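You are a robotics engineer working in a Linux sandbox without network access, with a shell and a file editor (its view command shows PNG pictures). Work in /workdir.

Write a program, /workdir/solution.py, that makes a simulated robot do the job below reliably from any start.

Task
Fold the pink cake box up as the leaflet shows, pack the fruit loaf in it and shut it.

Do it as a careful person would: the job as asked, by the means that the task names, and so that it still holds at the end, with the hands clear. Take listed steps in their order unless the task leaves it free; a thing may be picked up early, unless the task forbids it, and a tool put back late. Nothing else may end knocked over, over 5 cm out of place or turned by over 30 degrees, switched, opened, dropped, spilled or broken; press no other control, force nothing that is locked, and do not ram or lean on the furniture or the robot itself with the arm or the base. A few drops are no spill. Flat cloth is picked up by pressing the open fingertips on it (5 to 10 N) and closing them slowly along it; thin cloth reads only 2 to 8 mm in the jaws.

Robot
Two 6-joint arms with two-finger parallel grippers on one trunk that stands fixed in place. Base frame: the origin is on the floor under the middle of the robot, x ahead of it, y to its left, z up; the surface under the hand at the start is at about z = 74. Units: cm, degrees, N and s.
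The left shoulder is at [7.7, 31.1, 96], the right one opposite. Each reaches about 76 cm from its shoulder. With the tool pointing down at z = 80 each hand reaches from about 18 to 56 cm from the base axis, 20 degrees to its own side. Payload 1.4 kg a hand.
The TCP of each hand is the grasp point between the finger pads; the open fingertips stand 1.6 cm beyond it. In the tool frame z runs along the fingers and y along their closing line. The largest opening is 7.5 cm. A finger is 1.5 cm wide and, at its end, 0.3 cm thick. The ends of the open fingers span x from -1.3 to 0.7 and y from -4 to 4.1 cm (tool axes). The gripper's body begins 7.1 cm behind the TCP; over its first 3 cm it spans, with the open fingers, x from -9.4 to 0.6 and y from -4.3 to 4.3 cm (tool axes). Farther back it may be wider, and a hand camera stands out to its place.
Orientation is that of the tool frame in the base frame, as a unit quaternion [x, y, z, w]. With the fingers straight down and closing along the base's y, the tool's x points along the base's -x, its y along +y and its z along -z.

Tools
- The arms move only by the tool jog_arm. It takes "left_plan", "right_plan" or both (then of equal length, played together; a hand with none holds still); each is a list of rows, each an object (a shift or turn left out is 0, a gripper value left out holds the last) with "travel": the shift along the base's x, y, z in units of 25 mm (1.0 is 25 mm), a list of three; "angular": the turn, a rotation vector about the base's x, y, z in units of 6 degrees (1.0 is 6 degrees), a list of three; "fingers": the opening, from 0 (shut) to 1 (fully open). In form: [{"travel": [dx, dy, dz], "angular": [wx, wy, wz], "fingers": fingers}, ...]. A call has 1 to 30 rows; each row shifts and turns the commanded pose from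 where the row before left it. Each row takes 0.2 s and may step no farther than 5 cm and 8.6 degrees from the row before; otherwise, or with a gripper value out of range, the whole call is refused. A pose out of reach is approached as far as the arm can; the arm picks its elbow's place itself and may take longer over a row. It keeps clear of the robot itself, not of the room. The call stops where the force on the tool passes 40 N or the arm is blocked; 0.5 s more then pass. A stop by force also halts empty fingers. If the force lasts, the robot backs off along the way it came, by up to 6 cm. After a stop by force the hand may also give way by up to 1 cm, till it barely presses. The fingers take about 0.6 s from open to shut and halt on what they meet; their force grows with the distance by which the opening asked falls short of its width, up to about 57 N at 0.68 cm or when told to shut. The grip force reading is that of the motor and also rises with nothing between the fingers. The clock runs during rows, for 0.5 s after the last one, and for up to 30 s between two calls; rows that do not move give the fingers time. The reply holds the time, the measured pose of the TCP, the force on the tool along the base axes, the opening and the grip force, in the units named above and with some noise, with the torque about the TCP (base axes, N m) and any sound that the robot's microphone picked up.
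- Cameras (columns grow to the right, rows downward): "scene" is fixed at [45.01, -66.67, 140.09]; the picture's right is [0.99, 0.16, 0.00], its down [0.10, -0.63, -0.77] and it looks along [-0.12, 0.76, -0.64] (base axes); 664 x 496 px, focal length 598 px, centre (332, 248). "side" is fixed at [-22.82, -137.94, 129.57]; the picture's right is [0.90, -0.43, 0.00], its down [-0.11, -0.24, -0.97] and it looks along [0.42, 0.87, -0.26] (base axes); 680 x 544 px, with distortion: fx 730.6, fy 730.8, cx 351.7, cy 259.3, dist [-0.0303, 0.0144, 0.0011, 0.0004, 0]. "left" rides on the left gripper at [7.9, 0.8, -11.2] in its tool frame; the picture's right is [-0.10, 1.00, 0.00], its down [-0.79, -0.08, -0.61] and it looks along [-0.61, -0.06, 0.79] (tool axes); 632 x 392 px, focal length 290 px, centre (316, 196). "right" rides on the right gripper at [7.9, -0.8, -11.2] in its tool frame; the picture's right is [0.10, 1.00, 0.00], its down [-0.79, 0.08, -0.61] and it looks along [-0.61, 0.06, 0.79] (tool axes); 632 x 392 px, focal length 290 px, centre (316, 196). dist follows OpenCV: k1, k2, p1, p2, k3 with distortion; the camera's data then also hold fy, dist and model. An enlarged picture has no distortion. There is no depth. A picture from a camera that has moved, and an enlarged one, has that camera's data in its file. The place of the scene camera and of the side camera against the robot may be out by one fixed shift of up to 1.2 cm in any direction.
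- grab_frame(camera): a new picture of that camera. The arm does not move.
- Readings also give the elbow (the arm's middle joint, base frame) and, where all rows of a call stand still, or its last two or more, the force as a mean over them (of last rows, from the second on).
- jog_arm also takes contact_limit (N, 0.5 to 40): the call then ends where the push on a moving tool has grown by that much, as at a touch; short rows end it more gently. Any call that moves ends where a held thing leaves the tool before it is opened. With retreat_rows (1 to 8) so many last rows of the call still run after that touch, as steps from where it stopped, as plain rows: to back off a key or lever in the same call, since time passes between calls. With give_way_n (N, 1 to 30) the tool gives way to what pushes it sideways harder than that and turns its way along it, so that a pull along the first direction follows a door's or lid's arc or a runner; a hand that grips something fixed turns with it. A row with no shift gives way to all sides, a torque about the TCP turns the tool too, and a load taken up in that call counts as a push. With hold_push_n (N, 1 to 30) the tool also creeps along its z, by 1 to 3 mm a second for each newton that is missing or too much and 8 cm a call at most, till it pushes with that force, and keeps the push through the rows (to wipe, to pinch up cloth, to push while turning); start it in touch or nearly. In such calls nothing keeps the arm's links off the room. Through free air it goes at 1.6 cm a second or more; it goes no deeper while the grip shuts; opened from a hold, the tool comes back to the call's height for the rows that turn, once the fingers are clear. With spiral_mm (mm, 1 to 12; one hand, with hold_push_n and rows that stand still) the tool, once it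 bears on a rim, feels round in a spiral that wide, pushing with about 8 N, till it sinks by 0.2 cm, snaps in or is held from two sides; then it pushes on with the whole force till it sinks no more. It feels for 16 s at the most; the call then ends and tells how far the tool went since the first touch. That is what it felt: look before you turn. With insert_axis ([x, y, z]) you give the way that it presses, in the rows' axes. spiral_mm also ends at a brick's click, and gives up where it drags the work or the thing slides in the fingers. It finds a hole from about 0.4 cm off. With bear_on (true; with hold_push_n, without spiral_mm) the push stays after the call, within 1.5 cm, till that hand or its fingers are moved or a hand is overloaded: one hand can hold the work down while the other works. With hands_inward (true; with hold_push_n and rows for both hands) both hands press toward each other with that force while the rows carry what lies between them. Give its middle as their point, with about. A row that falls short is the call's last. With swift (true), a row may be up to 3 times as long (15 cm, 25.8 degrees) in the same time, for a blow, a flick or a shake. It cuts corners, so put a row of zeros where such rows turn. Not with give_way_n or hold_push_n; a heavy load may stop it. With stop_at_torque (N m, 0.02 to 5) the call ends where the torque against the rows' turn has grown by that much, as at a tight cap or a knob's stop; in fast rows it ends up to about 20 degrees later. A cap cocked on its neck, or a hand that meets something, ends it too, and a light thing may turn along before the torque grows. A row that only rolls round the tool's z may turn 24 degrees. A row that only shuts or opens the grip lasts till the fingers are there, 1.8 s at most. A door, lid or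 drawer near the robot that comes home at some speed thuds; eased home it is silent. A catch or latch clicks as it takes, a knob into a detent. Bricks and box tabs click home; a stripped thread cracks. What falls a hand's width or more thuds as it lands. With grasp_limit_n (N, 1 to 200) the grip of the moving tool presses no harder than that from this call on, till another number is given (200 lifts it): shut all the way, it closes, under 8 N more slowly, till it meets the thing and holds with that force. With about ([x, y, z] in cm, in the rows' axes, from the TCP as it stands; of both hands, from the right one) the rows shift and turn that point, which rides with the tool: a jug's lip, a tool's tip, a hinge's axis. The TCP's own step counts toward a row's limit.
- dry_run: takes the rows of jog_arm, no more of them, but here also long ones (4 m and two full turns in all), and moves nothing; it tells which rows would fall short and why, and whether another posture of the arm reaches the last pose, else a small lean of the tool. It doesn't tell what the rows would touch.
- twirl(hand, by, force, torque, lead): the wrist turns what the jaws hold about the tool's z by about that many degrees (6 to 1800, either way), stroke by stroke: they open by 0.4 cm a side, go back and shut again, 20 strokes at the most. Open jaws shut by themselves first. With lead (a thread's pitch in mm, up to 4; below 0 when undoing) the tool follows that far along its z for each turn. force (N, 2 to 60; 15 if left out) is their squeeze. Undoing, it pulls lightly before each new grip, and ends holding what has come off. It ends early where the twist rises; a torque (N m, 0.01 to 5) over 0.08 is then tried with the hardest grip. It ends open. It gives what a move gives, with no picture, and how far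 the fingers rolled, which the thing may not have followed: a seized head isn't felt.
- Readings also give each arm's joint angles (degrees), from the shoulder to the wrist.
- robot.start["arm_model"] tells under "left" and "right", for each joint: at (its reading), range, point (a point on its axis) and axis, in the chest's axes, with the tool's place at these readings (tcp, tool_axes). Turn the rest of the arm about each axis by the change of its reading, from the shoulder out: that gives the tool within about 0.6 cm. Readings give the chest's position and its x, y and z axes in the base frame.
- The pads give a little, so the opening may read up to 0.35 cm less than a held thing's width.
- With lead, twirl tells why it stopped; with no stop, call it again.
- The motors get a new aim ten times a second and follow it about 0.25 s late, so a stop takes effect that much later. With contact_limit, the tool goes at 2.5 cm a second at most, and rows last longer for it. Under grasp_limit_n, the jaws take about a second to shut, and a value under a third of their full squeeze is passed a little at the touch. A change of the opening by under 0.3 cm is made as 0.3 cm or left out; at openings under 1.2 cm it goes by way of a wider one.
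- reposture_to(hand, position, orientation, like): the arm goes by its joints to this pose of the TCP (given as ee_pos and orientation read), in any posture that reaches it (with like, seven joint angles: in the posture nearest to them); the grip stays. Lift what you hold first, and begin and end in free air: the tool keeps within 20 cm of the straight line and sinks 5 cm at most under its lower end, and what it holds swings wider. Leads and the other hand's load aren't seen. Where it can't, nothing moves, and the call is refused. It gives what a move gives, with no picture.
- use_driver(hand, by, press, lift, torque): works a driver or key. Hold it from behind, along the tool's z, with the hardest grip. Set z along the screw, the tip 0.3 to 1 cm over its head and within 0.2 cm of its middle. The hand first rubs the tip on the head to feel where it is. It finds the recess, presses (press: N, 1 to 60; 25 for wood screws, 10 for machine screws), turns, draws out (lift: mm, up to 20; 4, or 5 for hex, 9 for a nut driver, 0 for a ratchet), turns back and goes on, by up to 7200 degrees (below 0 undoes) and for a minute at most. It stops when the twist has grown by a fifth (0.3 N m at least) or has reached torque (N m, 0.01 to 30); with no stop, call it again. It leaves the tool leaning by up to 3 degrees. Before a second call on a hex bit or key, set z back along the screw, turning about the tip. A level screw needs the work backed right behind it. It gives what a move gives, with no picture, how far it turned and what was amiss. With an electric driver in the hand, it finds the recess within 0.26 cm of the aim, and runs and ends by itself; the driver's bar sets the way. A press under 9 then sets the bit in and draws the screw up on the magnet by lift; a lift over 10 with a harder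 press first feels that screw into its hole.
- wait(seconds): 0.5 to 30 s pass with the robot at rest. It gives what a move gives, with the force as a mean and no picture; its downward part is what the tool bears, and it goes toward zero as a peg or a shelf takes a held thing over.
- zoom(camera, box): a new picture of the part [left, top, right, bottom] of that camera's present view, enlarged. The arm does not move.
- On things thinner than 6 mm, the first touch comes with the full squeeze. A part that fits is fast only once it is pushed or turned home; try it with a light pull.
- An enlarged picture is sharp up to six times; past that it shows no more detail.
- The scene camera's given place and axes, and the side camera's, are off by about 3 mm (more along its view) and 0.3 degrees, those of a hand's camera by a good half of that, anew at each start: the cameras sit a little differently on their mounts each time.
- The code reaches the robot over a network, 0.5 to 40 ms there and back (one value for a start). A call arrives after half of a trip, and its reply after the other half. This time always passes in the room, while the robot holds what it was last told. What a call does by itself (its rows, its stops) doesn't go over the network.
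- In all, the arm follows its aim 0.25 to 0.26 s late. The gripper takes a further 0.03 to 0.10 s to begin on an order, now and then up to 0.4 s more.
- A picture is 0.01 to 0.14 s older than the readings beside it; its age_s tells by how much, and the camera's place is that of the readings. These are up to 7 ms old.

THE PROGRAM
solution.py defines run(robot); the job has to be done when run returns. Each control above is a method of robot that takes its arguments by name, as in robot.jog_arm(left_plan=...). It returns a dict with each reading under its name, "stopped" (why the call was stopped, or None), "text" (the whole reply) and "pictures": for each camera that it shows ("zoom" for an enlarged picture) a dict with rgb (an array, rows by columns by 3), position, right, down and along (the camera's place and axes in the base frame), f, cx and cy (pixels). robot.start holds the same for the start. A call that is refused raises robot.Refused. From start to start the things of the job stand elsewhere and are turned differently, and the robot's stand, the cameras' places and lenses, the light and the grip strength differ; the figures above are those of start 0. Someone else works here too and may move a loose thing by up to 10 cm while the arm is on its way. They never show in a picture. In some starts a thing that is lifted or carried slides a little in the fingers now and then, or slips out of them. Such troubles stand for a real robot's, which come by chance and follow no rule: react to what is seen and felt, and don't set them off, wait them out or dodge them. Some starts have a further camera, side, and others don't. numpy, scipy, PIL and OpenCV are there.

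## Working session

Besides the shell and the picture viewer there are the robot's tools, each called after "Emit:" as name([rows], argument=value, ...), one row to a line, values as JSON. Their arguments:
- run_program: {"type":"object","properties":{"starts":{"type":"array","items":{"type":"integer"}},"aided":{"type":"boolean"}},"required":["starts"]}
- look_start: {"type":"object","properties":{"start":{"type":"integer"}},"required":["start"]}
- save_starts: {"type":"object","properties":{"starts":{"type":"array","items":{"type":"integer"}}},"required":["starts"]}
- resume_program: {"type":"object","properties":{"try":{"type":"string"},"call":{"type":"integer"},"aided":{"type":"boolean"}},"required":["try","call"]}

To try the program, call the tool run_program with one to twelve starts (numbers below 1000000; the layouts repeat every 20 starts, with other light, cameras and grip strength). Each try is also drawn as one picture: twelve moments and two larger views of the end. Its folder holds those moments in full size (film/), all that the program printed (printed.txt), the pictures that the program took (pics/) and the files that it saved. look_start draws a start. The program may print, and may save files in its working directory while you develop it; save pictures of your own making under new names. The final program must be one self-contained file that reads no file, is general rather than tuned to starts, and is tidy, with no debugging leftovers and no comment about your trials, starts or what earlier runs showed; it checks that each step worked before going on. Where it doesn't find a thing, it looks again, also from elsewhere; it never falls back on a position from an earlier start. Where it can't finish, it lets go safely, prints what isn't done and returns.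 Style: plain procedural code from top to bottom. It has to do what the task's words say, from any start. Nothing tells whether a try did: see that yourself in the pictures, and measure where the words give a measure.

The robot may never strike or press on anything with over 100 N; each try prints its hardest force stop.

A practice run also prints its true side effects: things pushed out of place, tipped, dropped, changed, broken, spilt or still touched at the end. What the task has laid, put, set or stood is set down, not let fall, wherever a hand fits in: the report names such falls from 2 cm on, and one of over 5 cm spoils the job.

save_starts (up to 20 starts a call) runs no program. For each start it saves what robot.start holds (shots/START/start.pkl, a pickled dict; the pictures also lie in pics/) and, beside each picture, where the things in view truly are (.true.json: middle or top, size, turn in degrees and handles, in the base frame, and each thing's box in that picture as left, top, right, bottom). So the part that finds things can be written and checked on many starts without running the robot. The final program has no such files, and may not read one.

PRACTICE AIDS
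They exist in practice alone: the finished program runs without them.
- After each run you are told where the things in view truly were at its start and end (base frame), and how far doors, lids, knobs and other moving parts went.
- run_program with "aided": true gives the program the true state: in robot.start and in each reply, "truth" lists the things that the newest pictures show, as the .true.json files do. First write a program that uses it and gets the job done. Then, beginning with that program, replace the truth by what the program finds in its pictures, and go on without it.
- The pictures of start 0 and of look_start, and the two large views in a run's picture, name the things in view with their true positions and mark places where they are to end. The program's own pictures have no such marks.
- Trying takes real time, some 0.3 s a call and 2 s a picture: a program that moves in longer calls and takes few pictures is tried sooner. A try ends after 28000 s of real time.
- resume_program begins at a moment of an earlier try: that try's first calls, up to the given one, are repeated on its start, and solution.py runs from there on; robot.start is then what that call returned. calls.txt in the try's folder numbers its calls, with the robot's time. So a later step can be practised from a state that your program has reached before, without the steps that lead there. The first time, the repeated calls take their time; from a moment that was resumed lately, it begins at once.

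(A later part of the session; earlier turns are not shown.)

```bash
cd /workdir && ls && wc -l src/*.py
```

```text
__pycache__
build.py
lg.sh
mk.sh
mm.sh
old
pics
runs
sh.sh
shots
show.sh
solution.py
src
start0
tools
v
  130 src/dev.py
  177 src/est.py
  144 src/find.py
   91 src/kin.py
   96 src/model.py
  243 src/move.py
  109 src/see.py
  757 src/task.py
 1747 total
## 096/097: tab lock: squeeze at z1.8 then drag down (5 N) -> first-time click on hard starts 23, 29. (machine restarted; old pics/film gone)
## 098: forced drop in front of box recovers (/tmp/drop.py, resume 095_start27 #319)
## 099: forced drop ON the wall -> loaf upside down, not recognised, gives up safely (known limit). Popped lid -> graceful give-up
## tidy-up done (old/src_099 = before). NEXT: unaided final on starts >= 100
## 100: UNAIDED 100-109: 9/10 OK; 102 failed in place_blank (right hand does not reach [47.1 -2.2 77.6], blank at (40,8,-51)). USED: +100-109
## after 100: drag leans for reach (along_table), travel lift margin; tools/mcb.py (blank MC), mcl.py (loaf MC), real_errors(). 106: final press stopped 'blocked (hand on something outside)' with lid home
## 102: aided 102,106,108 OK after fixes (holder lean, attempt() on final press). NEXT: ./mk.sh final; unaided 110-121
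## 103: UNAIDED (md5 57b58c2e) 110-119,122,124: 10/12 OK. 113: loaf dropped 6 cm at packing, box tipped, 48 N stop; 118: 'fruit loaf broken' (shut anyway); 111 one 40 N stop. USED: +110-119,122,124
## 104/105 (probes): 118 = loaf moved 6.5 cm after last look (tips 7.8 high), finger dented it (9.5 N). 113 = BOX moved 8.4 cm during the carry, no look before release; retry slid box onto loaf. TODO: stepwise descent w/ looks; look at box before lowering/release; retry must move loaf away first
```

```bash
cd /workdir && cat src/move.py
```

```text
# ---------------------------------------------------------------- moving the arms

TIP = np.array([0.0, 0.0, 1.6])
STIFFNESS = np.array([80.0, 80, 80, 10, 10, 10])


class Failed(Exception):
    """A step can't be done."""


def start_motion(robot):
    r = robot.start
    S.update(robot=robot, reading=r, arm={h: load_arm(r, h) for h in HANDS}, width={h: r[h + '_width'] for h in HANDS},
             lag={h: np.array([[0.45, 1.6, 1.1, 1.1, 0.45, 0.6], [-0.45, -1.9, -1.3, -1.3, -0.45, -0.6]]) for h in HANDS},
             clicks=0, loaded=False, again=False, command={}, goal={}, aim={}, way={}, run={}, push={}, strain={})
    for h in HANDS:
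        take_over(h)


def joints(hand):
    return inverse(S['arm'][hand], read_pose(S['reading'], hand), read_joints(S['reading'], hand))[0]


def take_over(hand):
    """Starts the hand's command afresh from where it stands."""
    S['command'][hand], S['goal'][hand] = joints(hand), joints(hand)
    S['aim'][hand], S['way'][hand], S['run'][hand] = tool(hand), np.zeros(6), np.zeros(6)
    S['push'][hand], S['strain'][hand] = np.zeros(3), np.zeros(6)


def anchor(hand):
    """Tells the robot a free hand's command as a whole pose: after a stop, rows would start from a pose that isn't known."""
    T, r = forward(S['arm'][hand], S['command'][hand]), S['reading']
    S['reading'] = S['robot'].reposture_to(hand=hand, position=T[:3, 3].tolist(), like=list(r[hand + '_joint angles']),
                                           orientation=Rot.from_matrix(T[:3, :3]).as_quat().tolist())


def strain(hand, q, force, ref):
    """By how many degrees the soft joints must be led for a point of the hand to push with a force."""
    T, J, _ = forward(S['arm'][hand], q, True)
    torque = np.degrees(J[:3]).T @ force + J[3:].T @ np.cross(T[:3, :3] @ ref, force)
    return np.degrees(torque / 100 / STIFFNESS)


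def solve(hand, T, q):
    """The joint readings at which the hand truly has this pose, or None."""
    arm = S['arm'][hand]
    for _ in range(3):
        last = q
        q, miss = inverse(arm, nudged(T, -error_basis(hand, q) @ S['x'][ERROR_AT[hand]]), q)
        if np.abs(q - last).max() < 1:
            break
    room = np.minimum(q - arm['range'][:, 0], arm['range'][:, 1] - q)
    return q if miss < 0.01 and (room > [3, 3, 8, 3, 3, 3]).all() else None


def between(A, B, t):
    return pose(Rot.from_rotvec(t * rotvec(B[:3, :3] @ A[:3, :3].T), degrees=True).as_matrix() @ A[:3, :3],
                A[:3, 3] + t * (B[:3, 3] - A[:3, 3]))


def rows_between(hand, start, end, count=None):
    """The equal rows from one joint command to another; as few as the step limits allow unless a count is given."""
    A, B = forward(S['arm'][hand], start), forward(S['arm'][hand], end)
    shift, spin = B[:3, 3] - A[:3, 3], rotvec(B[:3, :3] @ A[:3, :3].T)
    n = count or int(max(np.linalg.norm(shift) / 4.8, np.linalg.norm(spin) / 8.4)) + 1
    return [{'travel': (shift / n / 2.5).tolist(), 'angular': (spin / n / 6).tolist()} for _ in range(n)]


def send(commands, widths, **options):
    """Plays joint commands ({hand: list}) and finger openings ({hand: list}) as rows.
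    The robot stops whenever card or cake leaves a grip, or a soft arm sways about its aim; then the rest is played
    and the caller checks the outcome."""
    count, done, stops = len(next(iter(commands.values()))), 0, 0
    commands = {h: commands.get(h, [S['command'][h]] * count) for h in HANDS}
    while done < count:
        rows, steps, last = {h: [] for h in HANDS}, [], dict(S['command'])
        for i in range(done, count):
            n = max(len(rows_between(h, last[h], commands[h][i])) for h in HANDS)
            if steps and len(steps) + n > 30:
                break
            for h in HANDS:
                fingers = {'fingers': float(np.clip(widths[h][i] / 7.5, 0, 1))} if h in widths else {}
                rows[h] += [{**row, **fingers} for row in rows_between(h, last[h], commands[h][i], n)]
                last[h] = commands[h][i]
            steps += [i] * n
        r = S['reading'] = S['robot'].jog_arm(left_plan=rows['left'], right_plan=rows['right'], **options)
        S['clicks'] += sum(line.count('click') for line in r['text'].splitlines() if line.startswith('heard'))
        trouble = r['stopped'] or next((k + ': ' + str(r[k]) for k in r if 'out of reach' in k), None)
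        if not trouble:
            S['command'], done = last, steps[-1] + 1
            continue
        row = re.search(r'row (\d+)', trouble)
        done = steps[min(int(row[1]), len(steps)) - 1 if row else -1]
        behind = max(np.linalg.norm(forward(S['arm'][h], commands[h][done])[:3, 3] - r[h + '_ee_pos']) for h in HANDS)
        if 'left the tool' in trouble and stops < 6 or 'was blocked;' in trouble and behind < 2.5 and not stops:
            S['command'], stops = {h: joints(h) for h in HANDS}, stops + 1
        else:
            for h in HANDS:
                take_over(h)
            raise Failed(trouble)
    S['width'].update({h: w[-1] for h, w in widths.items()})


def follow(goals, widths=None, strains=None, free=False, rest=1, **options):
    """Leads the arms through joint goals, each command ahead of its goal by the joint's friction."""
    commands, widths = {}, {h: list(w) + [w[-1]] * rest for h, w in (widths or {}).items()}
    for h, path in goals.items():
        commands[h], c = [], S['command'][h]
        for q, lead in zip(path, strains[h] if strains else np.zeros((len(path), 6))):
            d = q - S['goal'][h]
            give = d + 0.05 * (lead - S['strain'][h])
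            way = np.where(np.abs(give) > 0.01, np.sign(give), S['way'][h])
            c = np.where(way == S['way'][h], c + d - S['strain'][h], q + np.where(way > 0, *S['lag'][h])) + lead
            S['strain'][h] = lead
            S['run'][h] = np.where(way == S['way'][h], S['run'][h], 0) + np.abs(d)
            S['goal'][h], S['way'][h] = q, way
            commands[h].append(c)
        commands[h] += [c] * rest
    send(commands, widths, **options)
    for h in goals if free else ():
        lead = S['command'][h] - joints(h)
        for j in np.nonzero(S['run'][h] > 1.5)[0]:
            lag = S['lag'][h][int(S['way'][h][j] < 0)]
            lag[j] += 0.4 * np.clip(lead[j] - lag[j], -1, 1)


def move(paths, speed=12.0, width=None, push=None, ref=TIP, **options):
    """Moves the hands together along straight lines through true poses ({hand: pose or list}).
    width and push give a hand's opening, and the force that its point ref is to exert, at each pose."""
    paths = {h: [S['aim'][h]] + (p if isinstance(p, list) else [p]) for h, p in paths.items()}
    goals, widths = {h: [] for h in paths}, {h: [] for h in width or {}}
    jaws = {h: [S['width'][h]] + list(np.broadcast_to(w, len(paths[h]) - 1)) for h, w in (width or {}).items()}
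    forces = {h: np.vstack([S['push'][h], np.broadcast_to((push or {}).get(h, np.zeros(3)), (len(p) - 1, 3))])
              for h, p in paths.items()}
    strains = {h: [] for h in paths}
    for k in range(len(next(iter(paths.values()))) - 1):
        far = max(max(np.linalg.norm(p[k + 1][:3, 3] - p[k][:3, 3]) / (0.2 * speed), np.linalg.norm(forces[h][k + 1] - forces[h][k]) / 4,
                      np.linalg.norm(rotvec(p[k + 1][:3, :3] @ p[k][:3, :3].T)) / min(7.0, 1.2 * speed)) for h, p in paths.items())
        n = max(1, int(far + 0.999))
        for h, p in paths.items():
            for t in np.arange(1, n + 1) / n:
                q = solve(h, between(p[k], p[k + 1], t), goals[h][-1] if goals[h] else S['goal'][h])
                if q is None:
                    raise Failed('the %s hand does not reach %s' % (h, p[k + 1][:3, 3].round(1)))
                goals[h].append(q)
                strains[h].append(strain(h, q, forces[h][k] + t * (forces[h][k + 1] - forces[h][k]), ref))
                if h in widths:
                    widths[h].append(jaws[h][k] + t * (jaws[h][k + 1] - jaws[h][k]))
    for h, p in paths.items():
        S['aim'][h], S['push'][h] = p[-1], forces[h][-1]
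    follow(goals, widths, strains, **options)


def settle(*hands, within=0.1):
    """Corrects free hands till they are where they are meant to be."""
    for _ in range(3):
        commands = {}
        for h in hands:
            T, A = tool(h), S['aim'][h]
            if np.linalg.norm(apply(T, TIP) - apply(A, TIP)) > within or np.linalg.norm(rotvec(T[:3, :3] @ A[:3, :3].T)) > 1.2:
                q = solve(h, A, S['goal'][h])
                if q is None:
                    continue
                miss = q - joints(h)
                way = np.where(np.abs(miss) > 0.08, np.sign(miss), S['way'][h])
                c = np.where(way == S['way'][h], S['command'][h] + miss, q + np.where(way > 0, *S['lag'][h]) + S['strain'][h])
                S['goal'][h], S['way'][h], S['run'][h] = q, way, np.zeros(6)
                commands[h] = [c] * 2
        if not commands:
            return
        send(commands, {})


def grip(rest=3, **widths):
    """Sets the openings of hands that stand still. Before a hand opens, its arm stops straining."""
    options = {k: widths.pop(k) for k in list(widths) if k not in HANDS}
    slack = {h: [joints(h)] for h, w in widths.items() if w > S['width'][h]}
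    if slack:
        send(slack, {})
    for h in slack:
        S['way'][h], S['strain'][h], S['push'][h] = np.zeros(6), np.zeros(6), np.zeros(3)
    send({h: [S['command'][h]] * rest for h in widths}, {h: [w] * rest for h, w in widths.items()}, **options)


def swing(hand, x, y):
    """The azimuth from the hand's shoulder to a place."""
    foot = S['arm'][hand]['point'][0]
    return np.degrees(np.arctan2(y - foot[1], x - foot[0]))


def posture(hand, T):
    """Joint readings for a pose, whatever the arm's present posture."""
    for roll in (0, -80, 80):
        q = solve(hand, T, np.array([swing(hand, *T[:2, 3]), 30, 90, 50, 90, roll]))
        if q is not None:
            return q
    return None


def reaches(hand, *poses):
    return all(posture(hand, T) is not None for T in poses)


def travel(targets, height=8.0, width=None, speed=18.0):
    """Takes free hands up, over at a height above the table (or as high as they reach), and down to poses."""
    def lifted(hand, T):
        lift = max(0.0, TABLE + height - apply(T, TIP)[2])
        return next((raised(T, dz) for dz in np.linspace(lift, 0, 8) if reaches(hand, raised(T, dz + 0.3))), T)
    for h, T in targets.items():
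        if not reaches(h, T):
            raise Failed('the %s hand does not reach %s' % (h, T[:3, 3].round(1)))
    move({h: lifted(h, S['aim'][h]) for h in targets}, speed, free=True)
    above = {h: lifted(h, T) for h, T in targets.items()}
    ends = {h: posture(h, T) for h, T in above.items()}
    n = int(max(np.abs((q - S['goal'][h]) / [4, 4, 5, 6, 6, 7]).max() for h, q in ends.items())) + 1
    follow({h: np.linspace(S['goal'][h], q, n + 1)[1:] for h, q in ends.items()},
           {h: np.linspace(S['width'][h], w, n + 1)[1:] for h, w in (width or {}).items()}, free=True)
    S['aim'].update(above)
    if any(not np.allclose(above[h], T) for h, T in targets.items()):
        move(targets, min(speed, 10), free=True)


def wait(seconds):
    S['reading'] = S['robot'].wait(seconds=seconds)


def hand_at(point, facing, lean=0.0, toward=0.0, ref=TIP, frame=None):
    """The tool pose, in the box's frame, with its point ref at the given point (z from the table), its camera side
    turned to the azimuth facing, and its body leaning by lean degrees to the azimuth toward."""
    R = turn([-np.sin(np.radians(toward)), np.cos(np.radians(toward)), 0], lean) @ turn([0, 0, 1], facing) @ np.diag([1.0, -1, -1])
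    return (box() if frame is None else frame) @ pose(R, np.asarray(point, float) - [0, 0, CARD / 2] - R @ ref)


def raised(T, dz):
    return pose(p=[0, 0, dz]) @ T


def tip(hand, ref=TIP):
    """Where a point of the hand is, in the box's frame with z from the table."""
    return apply(np.linalg.inv(box()) @ tool(hand), ref) + [0, 0, CARD / 2]
```

```bash
cd /workdir && sed -n 1,400p src/task.py
```

```text
# ---------------------------------------------------------------- handling the box

DOWN = np.array([0.0, 0.0, -1.0])
# Where the box is brought (x, y, yaw) for both hands to reach each fold.
FOR_SIDES, FOR_FRONT, FOR_BACK, FOR_LID = (39, -0.5, -90), (37.5, -5, 0), (36, -11, 0), (33, -2.3, -3)
FOR_BACK_EAR = {-1: (41, -9, -2), 1: FOR_BACK}
FOR_WING = {-1: (48.5, -10, 18), 1: (37, -13, 31)}
JAWS = 5.0


def other(hand):
    return HANDS[hand == 'left']


def named(part, s):
    return part + ('R' if s > 0 else 'L')


def cos(deg):
    return np.cos(np.radians(deg))


def sin(deg):
    return np.sin(np.radians(deg))


def require(fact, trouble):
    if not fact:
        raise Failed(trouble)


def opening(hand):
    return S['reading'][hand + '_width']


def sided(s, point, facing, lean=0.0, toward=0.0, **options):
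    """hand_at for the box's right side (s = 1), or its mirror image for the left (s = -1)."""
    if s < 0:
        point, facing, toward = np.array(point, float) * [-1, 1, 1], 180 - facing, 180 - toward
    return hand_at(point, facing, lean, toward, **options)


def over(x, y, z, facing=180.0, lean=0.0, toward=0.0):
    """hand_at in the base frame."""
    return hand_at([x, y, z], facing, lean, toward, frame=pose(p=[0, 0, TABLE + CARD / 2]))


def aside(hand):
    return over(30, 24 if hand == 'left' else -28, 15)


def pinch_card(hand, what):
    grip(4, **{hand: 0})
    require(opening(hand) > 0.08, 'the fingers missed ' + what)


def press(hand, T, force):
    """Holds the card down with the shut fingertips."""
    move({hand: raised(T, 0.6)}, 6, free=True)
    move({hand: [T, T]}, 3, push={hand: [0 * DOWN, force * DOWN]})


def let_go(hand, dz):
    T = S['aim'][hand]
    move({hand: [T, raised(T, dz)]}, 8)
    loosen((0.3, 1))


def is_at(place, slack=1.0):
    return np.linalg.norm(S['x'][:2] - place[:2]) < slack and abs(wrap(S['x'][2] - place[2])) < 3 * slack


def find_box(views=(), **ranges):
    """Looks for the box from above, with all cameras, and from other places if it isn't seen."""
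    if views and locate_box(views):
        return
    high = 5 * (angle('back') > 15 or 'back' in ranges)
    for x, y, z in ((32, np.clip(S['x'][1], -5, 8), 16), (27, 2, 20), (30, 12, 16), (37, -3, 16)):
        travel({'left': over(x - high, y + 14, max(z, 16 + high), 180, 3 * high, 120), 'right': over(x, y - 14 - high, z)}, z + high)
        if locate_box([grab(name) for name in S['robot'].start['pictures']], **ranges):
            return
    raise Failed('the box is not to be seen')


def along_table(hand, track):
    """The poses of a hand whose fingertips follow points on the card. It leans to its shoulder as far as its reach needs,
    and far out the left hand turns its body away from the leaflet."""
    facings = np.interp(track[:, 0], [34, 41], [180, 155 if hand == 'left' else 180])
    for lean in range(0, 40, 8):
        path = [over(*p, CARD, facing, lean, swing(hand, *p) + 180) for p, facing in zip(track, facings)]
        if reaches(hand, *(raised(T, 5) for T in path)):
            break
    return path


def drag(tracks, force=11.0):
    """Presses shut fingertips on the card and draws it along: {hand: points on the table}."""
    paths = {h: along_table(h, t) for h, t in tracks.items()}
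    travel({h: raised(p[0], 1.7) for h, p in paths.items()}, 9, width={h: 0 for h in tracks})
    move({h: [p[0], p[0]] for h, p in paths.items()}, 3, push={h: [0 * DOWN, force * DOWN] for h in tracks})
    pushes = {}
    for h, t in tracks.items():
        d = np.diff(t, axis=0)
        pull = np.c_[0.56 * d / np.maximum(np.linalg.norm(d, axis=1), 0.05)[:, None], -np.ones(len(d))] * force
        pushes[h] = np.vstack([pull[0], pull])
    move(paths, 7, push=pushes)
    move({h: [p[-1], p[-1], raised(p[-1], 4)] for h, p in paths.items()}, 8,
         push={h: [force / 2 * DOWN, 0 * DOWN, 0 * DOWN] for h in tracks})


def place_blank():
    """Drags the flat blank to where both hands can work on it, turning it where it is clear of the things around."""
    middle = np.array([0, 3.0, 0])
    for drags in range(12):
        if is_at(FOR_SIDES, 1 + 0.1 * drags):
            return
        centre, here, yaw = S['x'][:2].copy(), apply(box(), middle)[:2], S['x'][2]
        spin = wrap(FOR_SIDES[2] - yaw)
        there = apply(box_frame(*FOR_SIDES), middle)[:2] if abs(spin) < 35 else np.array([38.0, 2] if spin > 0 else [37.0, -1])
        if np.linalg.norm(centre - [38, 1]) > 8:
            hand = 'left' if centre[1] > 0 else 'right'
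            start, spin = centre + [np.clip(31 - centre[0], 0, 6), 0], 0.0
            shift = np.array([min(38 - centre[0], 41 - start[0]), np.clip(centre[1], -3, 2) - centre[1]])
            there = here + shift
            travel({other(hand): aside(other(hand))})
            drag({hand: np.linspace(start, start + shift / 0.9, 5)})
        else:
            spin = np.clip(spin, -50, 50)
            lead, steps = np.radians(spin / 0.8), np.linspace(0, 1, 7)[:, None]
            spokes = (centre - here) @ [1, 1j] + 2.5 + np.array([10.5j, -10.5j]) * np.exp(-0.5j * lead)
            drag({h: here + steps * (there - here) / 0.85 + (spoke * np.exp(1j * lead * steps)).view(float)
                  for h, spoke in zip(HANDS, spokes)})
        S['x'][:3] = *(there - turn([0, 0, 1], yaw + spin)[:2, :2] @ middle[:2]), yaw + spin
        find_box()
    raise Failed('the blank does not come to the working place')


def slide_held(hand, *stops):
    """Slides the gripped box through places (x, y, yaw) on the table."""
    hold = np.linalg.inv(box()) @ S['aim'][hand]
    stops = np.vstack([[*S['x'][:2], stops[0][2] + wrap(S['x'][2] - stops[0][2])], stops])
    move({hand: [box_frame(*p) @ hold for a, b in zip(stops, stops[1:]) for p in np.linspace(a, b, 5)[1:]]}, 8, free=True)
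    settle(hand)
    S['x'][:3] = stops[-1]
    loosen((0.6, 3))


def carry_by_side(s, *stops):
    """Takes the box by the top of a side and slides it through places."""
    hand = 'right' if s > 0 else 'left'

    def at(z):
        return sided(s, [7.65 + 4.5 * cos(angle(named('side', s))), -2, z], -90)
    travel({hand: at(8), other(hand): aside(other(hand))}, 9, width={hand: 3})
    look(hand)
    move({hand: [at(7.5), at(3.8)]}, 6, free=True)
    pinch_card(hand, 'the side')
    slide_held(hand, *stops)
    grip(**{hand: 3})
    move({hand: at(9)}, 8, free=True)
    look(hand)


def on_wall(z):
    """The pose of a hand astride the front wall, its fingertips at a height."""
    return hand_at([-2.6, -4.75, z], 180)


def hold_front(place=None):
    """Grips the finished front wall with the right hand and brings the box to a place."""
    if not 0.6 < opening('right') < 1.2 or S['width']['right'] > 0:
        travel({'right': on_wall(8)}, 8, width={'right': 3})
        look('right')
        move({'right': [on_wall(7.5), on_wall(3.4)]}, 6, free=True)
        settle('right')
        grip(4, right=0)
        require(0.6 < opening('right') < 1.2, 'the fingers missed the front wall')
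        loosen((0.2, 1))
    if place and not is_at(place):
        if angle('back') > 15:
            travel({'left': over(31, 16, 19, 180, 12, 120)}, 19)
        slide_held('right', place)
        look('right')


def leave_front():
    grip(right=3)
    move({'right': [on_wall(8), hand_at([-2.6, -21, 12], 180)]}, 12, free=True)


# ---------------------------------------------------------------- the leaflet's steps

def survey(**ranges):
    travel({'right': sided(1, [12, -4, 14], -85), 'left': sided(-1, [12, -4, 14], -85)})
    look('left', 'right', **ranges)


def ready_for_sides():
    standing = [s for s in (1, -1) if angle(named('side', s)) > 70]
    if not is_at(FOR_SIDES, 1 if S['again'] else 2.2):
        carry_by_side(standing[0], FOR_SIDES) if standing else place_blank()


def holding_base(s, z):
    return sided(s, [-2.8, -3, z], -87, 21, 200)


def lift_side(s, hand, holder):
    """Breaks a flat side's crease: the pad of an open finger bears on the cut edge and carries it up by friction,
    while the other hand holds the base down."""
    ref = TIP - [0, 2 * s, 0]

    def at(x, z):
        return sided(s, [7.65 + x, -3.4, z], -90, 15, 0, ref=ref)
    travel({holder: holding_base(s, 7), hand: at(5.95, 7)}, 8, width={holder: 0, hand: 4})
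    look('left', 'right')
    move({holder: holding_base(s, 2), hand: at(5.95, 2)}, 8, free=True)
    press(holder, holding_base(s, 0.25), 21)
    out, held = s * box()[:3, 0], S['push'][holder]
    move({hand: [at(5.95, 0)] * 2}, 3, push={hand: [0 * DOWN, 4 * DOWN]}, ref=ref)
    move({hand: at(5.3, 0), holder: S['aim'][holder]}, 1, push={hand: 3 * DOWN - 16 * out, holder: held + 7.3 * out}, ref=ref)
    path, forces = [], []
    for a in np.linspace(0, 60, 11)[1:]:
        along, normal = cos(a) * out - sin(a) * DOWN, -sin(a) * out - cos(a) * DOWN
        path.append(at(5.3 * cos(a) + 0.1 * sin(a), CARD / 2 + 5.3 * sin(a) - 0.1 * cos(a)))
        forces.append(-np.interp(a, [24, 60], [16, 11]) * along + np.interp(a, [0, 12, 30], [0, 2.6, 5]) * normal)
    move({hand: path}, 3, push={hand: forces}, ref=ref, rest=10)
    move({hand: at(5.3, 5.3), holder: S['aim'][holder]}, push={holder: held}, ref=ref)


def fold_side(s):
    """Lifts a side, pushes it well past upright and holds it there, so that it springs back to upright."""
    name, hand = named('side', s), 'right' if s > 0 else 'left'
    holder = other(hand)

    def at(x, z):
        return sided(s, [x, -3, z], -90, 40, 0) @ hinge(TIP, [0, 1, 0], -20)
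    if angle(name) > 76:
        return
    ready_for_sides()
    if angle(name) < 14:
        lift_side(s, hand, holder)
    else:
        travel({holder: holding_base(s, 2), hand: at(14.2, 4.5)}, 8, width={holder: 0, hand: 0})
        press(holder, holding_base(s, 0.25), 22)
    move({hand: [at(14.2, 4.5), at(14.2, 0.9)]}, width={hand: 0}, free=True)
    turns = (11, 25, 45, 65, 85, 105, 122, 133, 139)
    arc = [at(7.65 + r * cos(a), CARD / 2 + r * sin(a)) for a, r in zip(turns, np.interp(turns, [85, 139], [4.1, 3.3]))]
    forces = [np.interp(a, [11, 45, 105, 139], [0, 2, 2, 10]) * box()[:3, :3] @ [-s * sin(a), 0, cos(a)] for a in turns]
    move({hand: arc}, 7, push={hand: forces})
    wait(12)
    move({hand: arc[-2:3:-1] + [at(10.5, 6.5)]}, 8)
    expect(6, **{name: 85, named('fear', s): -6, named('bear', s): -6})
    let_go(holder, 6)
    survey(**{name: (0, 110)})
    require(angle(name) > 76, 'the side stays at %.0f degrees' % angle(name))


def fold_front_ear(s):
    """Takes a front ear by its top and turns it in, past square, as it springs back."""
    name, hand = named('fear', s), 'right' if s > 0 else 'left'
    holder, now = other(hand), angle(name)

    def at(a, z=3.4, place=None):
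        place = a if place is None else place
        return sided(s, [7.65 - 3.7 * sin(place), -4.82 - 3.7 * cos(place), z], 90 - a, 25, 90 - a)

    def spot(z):
        return sided(s, [-3.1, 9.4, z], -108, 17 + 0.8 * z, 194)
    if now > 74:
        return
    ready_for_sides()
    first = max(now, next((a for a in range(30, 70, 3) if reaches(hand, at(a - 3, 8, 0), at(a - 3, 3.4, a))), 70))
    travel({holder: spot(7), hand: at(first, 7.5, now)}, 8, width={holder: 0, hand: 7.5})
    look('left', 'right')
    move({holder: spot(2), hand: at(first, 7, now)}, 8, free=True)
    press(holder, spot(0.25), 16)
    move({hand: at(first, place=now)}, 6, free=True)
    move({hand: at(first)}, 3, width={hand: 1.5})
    pinch_card(hand, 'the ear')
    move({hand: [at(a) for a in np.linspace(first, 150, 11)[1:]]}, 5)
    wait(8)
    move({hand: [at(a) for a in np.linspace(150, 90, 6)[1:]]}, 6)
    grip(**{hand: 2})
    expect(6, **{name: 88})
    move({hand: at(90, 8)}, 8)
    let_go(holder, 6)
    travel({holder: sided(s, [-12, 2, 14], -95)})
    survey(**{name: (-40, 110)})
    require(angle(name) > 74, 'the ear stays at %.0f degrees' % angle(name))


def turn_to_front():
    if not is_at(FOR_FRONT, 1 if S['again'] else 2):
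        carry_by_side(1, *[p for p in ((35, -5, -80), (33, -6, -15)) if p[2] > wrap(S['x'][2])], FOR_FRONT)
    require(is_at(FOR_FRONT, 2), 'the box slipped in the fingers')


def pusher(y, z, width=0.0, lean=40.0):
    """The pose in which the inner fingertip is at this place before the front wall, the hand leaning outward."""
    return hand_at([-2.6, y, z], 180, lean, -90, TIP + [0, width / 2, 0])


def tipped(deg):
    """The box's frame when it is tipped forward over its front crease."""
    return box() @ hinge([0, -5.2, -CARD / 2], [1, 0, 0], deg)


def crease_front():
    """Tips the tray forward by an ear, which bends the front crease against the table and leaves the front wall raised."""
    def at(z):
        return hand_at([-4.2, -4.82, z], 180)
    turn_to_front()
    travel({'right': at(8), 'left': aside('left')}, 9, width={'right': 3})
    look('right')
    move({'right': [at(7.5), at(2.8)]}, 6, free=True)
    pinch_card('right', 'the ear')
    path = [tipped(deg) @ np.linalg.inv(box()) @ S['aim']['right'] for deg in np.linspace(0, 55, 6)]
    move({'right': path}, 8, push={'right': 8 * DOWN})
    wait(4)
    move({'right': path[-2::-1]}, 8, push={'right': np.outer([6, 4, 2, 1, 0], DOWN)})
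    grip(right=2)
    move({'right': [at(8), at(10)]}, 8, free=True)
    expect(6, front=25)
    loosen((0.5, 2))


def roll_front():
    """Pushes the front wall upright, then rolls the inner wall over with one finger while the other backs the wall.
    The finger pushes close to the two creases, so that the strip between them bends over first."""
    def roll(a, top, r, lean, force):
        y = -5.15 + 0.68 * sin(top) + r * sin(a) - CARD / 2 * cos(a)
        z = 5.44 + 0.68 * cos(top) + r * cos(a) + CARD / 2 * sin(a)
        width = (y + 5.3) / cos(lean) + np.interp(a, [90, 135], [1, 0])
        move({'right': pusher(y, z, width, lean)}, 2, width={'right': width},
             push={'right': force * box()[:3, :3] @ [0, max(0, cos(a)), -sin(a)]})
        expect(4, front=90, top=top, inner=a - top)

    def spot(z):
        return hand_at([-3, 2.9, z], 180, 35, 95)
    travel({'left': spot(7), 'right': pusher(-18, 8)}, 10, width={'left': 0, 'right': 0})
    look('left', 'right', front=(0, 70))
    require(angle('front') > 14, 'the front wall stays flat')
    move({'left': spot(1.5), 'right': pusher(-17, 2.5)}, 8, free=True)
    press('left', spot(0.25), 20)
    move({'right': [pusher(-5.15 - r * cos(a), r * sin(a)) for a, r in ((22, 8), (50, 7.6), (70, 7.5), (91, 7.5))]}, 6)
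    for step in ((30, 19, 2.4, 40, 10), (55, 44, 2.4, 36, 10), (80, 69, 2.5, 32, 10), (100, 87, 2.6, 28, 12)):
        roll(*step)
    let_go('left', 1)
    move({'left': [hand_at([-3, 7, 7], 180, 33, 95), hand_at([-3, 16, 10], 180)]}, free=True)
    for step in ((118, 88, 2.6, 18, 13), (135, 88, 2.7, 8, 11), (150, 88, 3.2, 0, 8), (152, 88, 4.3, 0, 6), (155, 88, 5.3, 0, 5)):
        roll(*step)
    move({'right': pusher(-3.3, 0.3, 3.0, 0)}, 2, width={'right': 3.0}, push={'right': 6 * DOWN})
    require(tip('right')[2] < 2, 'the inner wall does not roll over')


def lock_front():
    """Squeezes the double wall gently and strokes it down, so that the tabs find their slots, then presses on its top;
    again till both tabs have clicked."""
    for _ in range(4):
        if tip('right')[2] > 2:
            travel({'right': on_wall(7.5)}, 7.5, width={'right': 5})
            move({'right': [on_wall(3), on_wall(0.3)]}, 6, width={'right': [5, 3]}, free=True)
        move({'right': on_wall(1.8)}, 2, width={'right': 2.0})
        for width in (1.65, 1.3, 0.95):
            grip(2, right=width)
        move({'right': on_wall(1.0)}, 2, push={'right': 5 * DOWN})
        for width in (0.6, 1.3, 3):
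            grip(2, right=width)
        expect(3, front=90, top=80, inner=100, sideL=89, sideR=89, fearL=90, fearR=90)
        loosen((0.5, 2))
        move({'right': on_wall(7.5)}, 6, free=True)
        grip(right=0)
        look('right')
        press('right', on_wall(5.7), 20)
        move({'right': [on_wall(5.7), on_wall(7.5), on_wall(7.5)]}, 8, width={'right': [0, 0, 3]})
        if S['clicks'] >= 2:
            expect(1, front=90, top=89, inner=91)
            return
    raise Failed('the tabs do not click into their slots')


def fold_front():
    if S['clicks'] >= 2 and angle('front') > 80:
        return
    if angle('front') <= 14:
        crease_front()
    turn_to_front()
    if angle('front') < 75 or angle('top') + angle('inner') < 150:
        roll_front()
    lock_front()


def fold_back_ear(s):
    """Pushes a back ear round with the left fingertips, well past square: one that juts out would jam the back wall."""
    name, path = named('bear', s), []
    if angle(name) > 85:
        return
```

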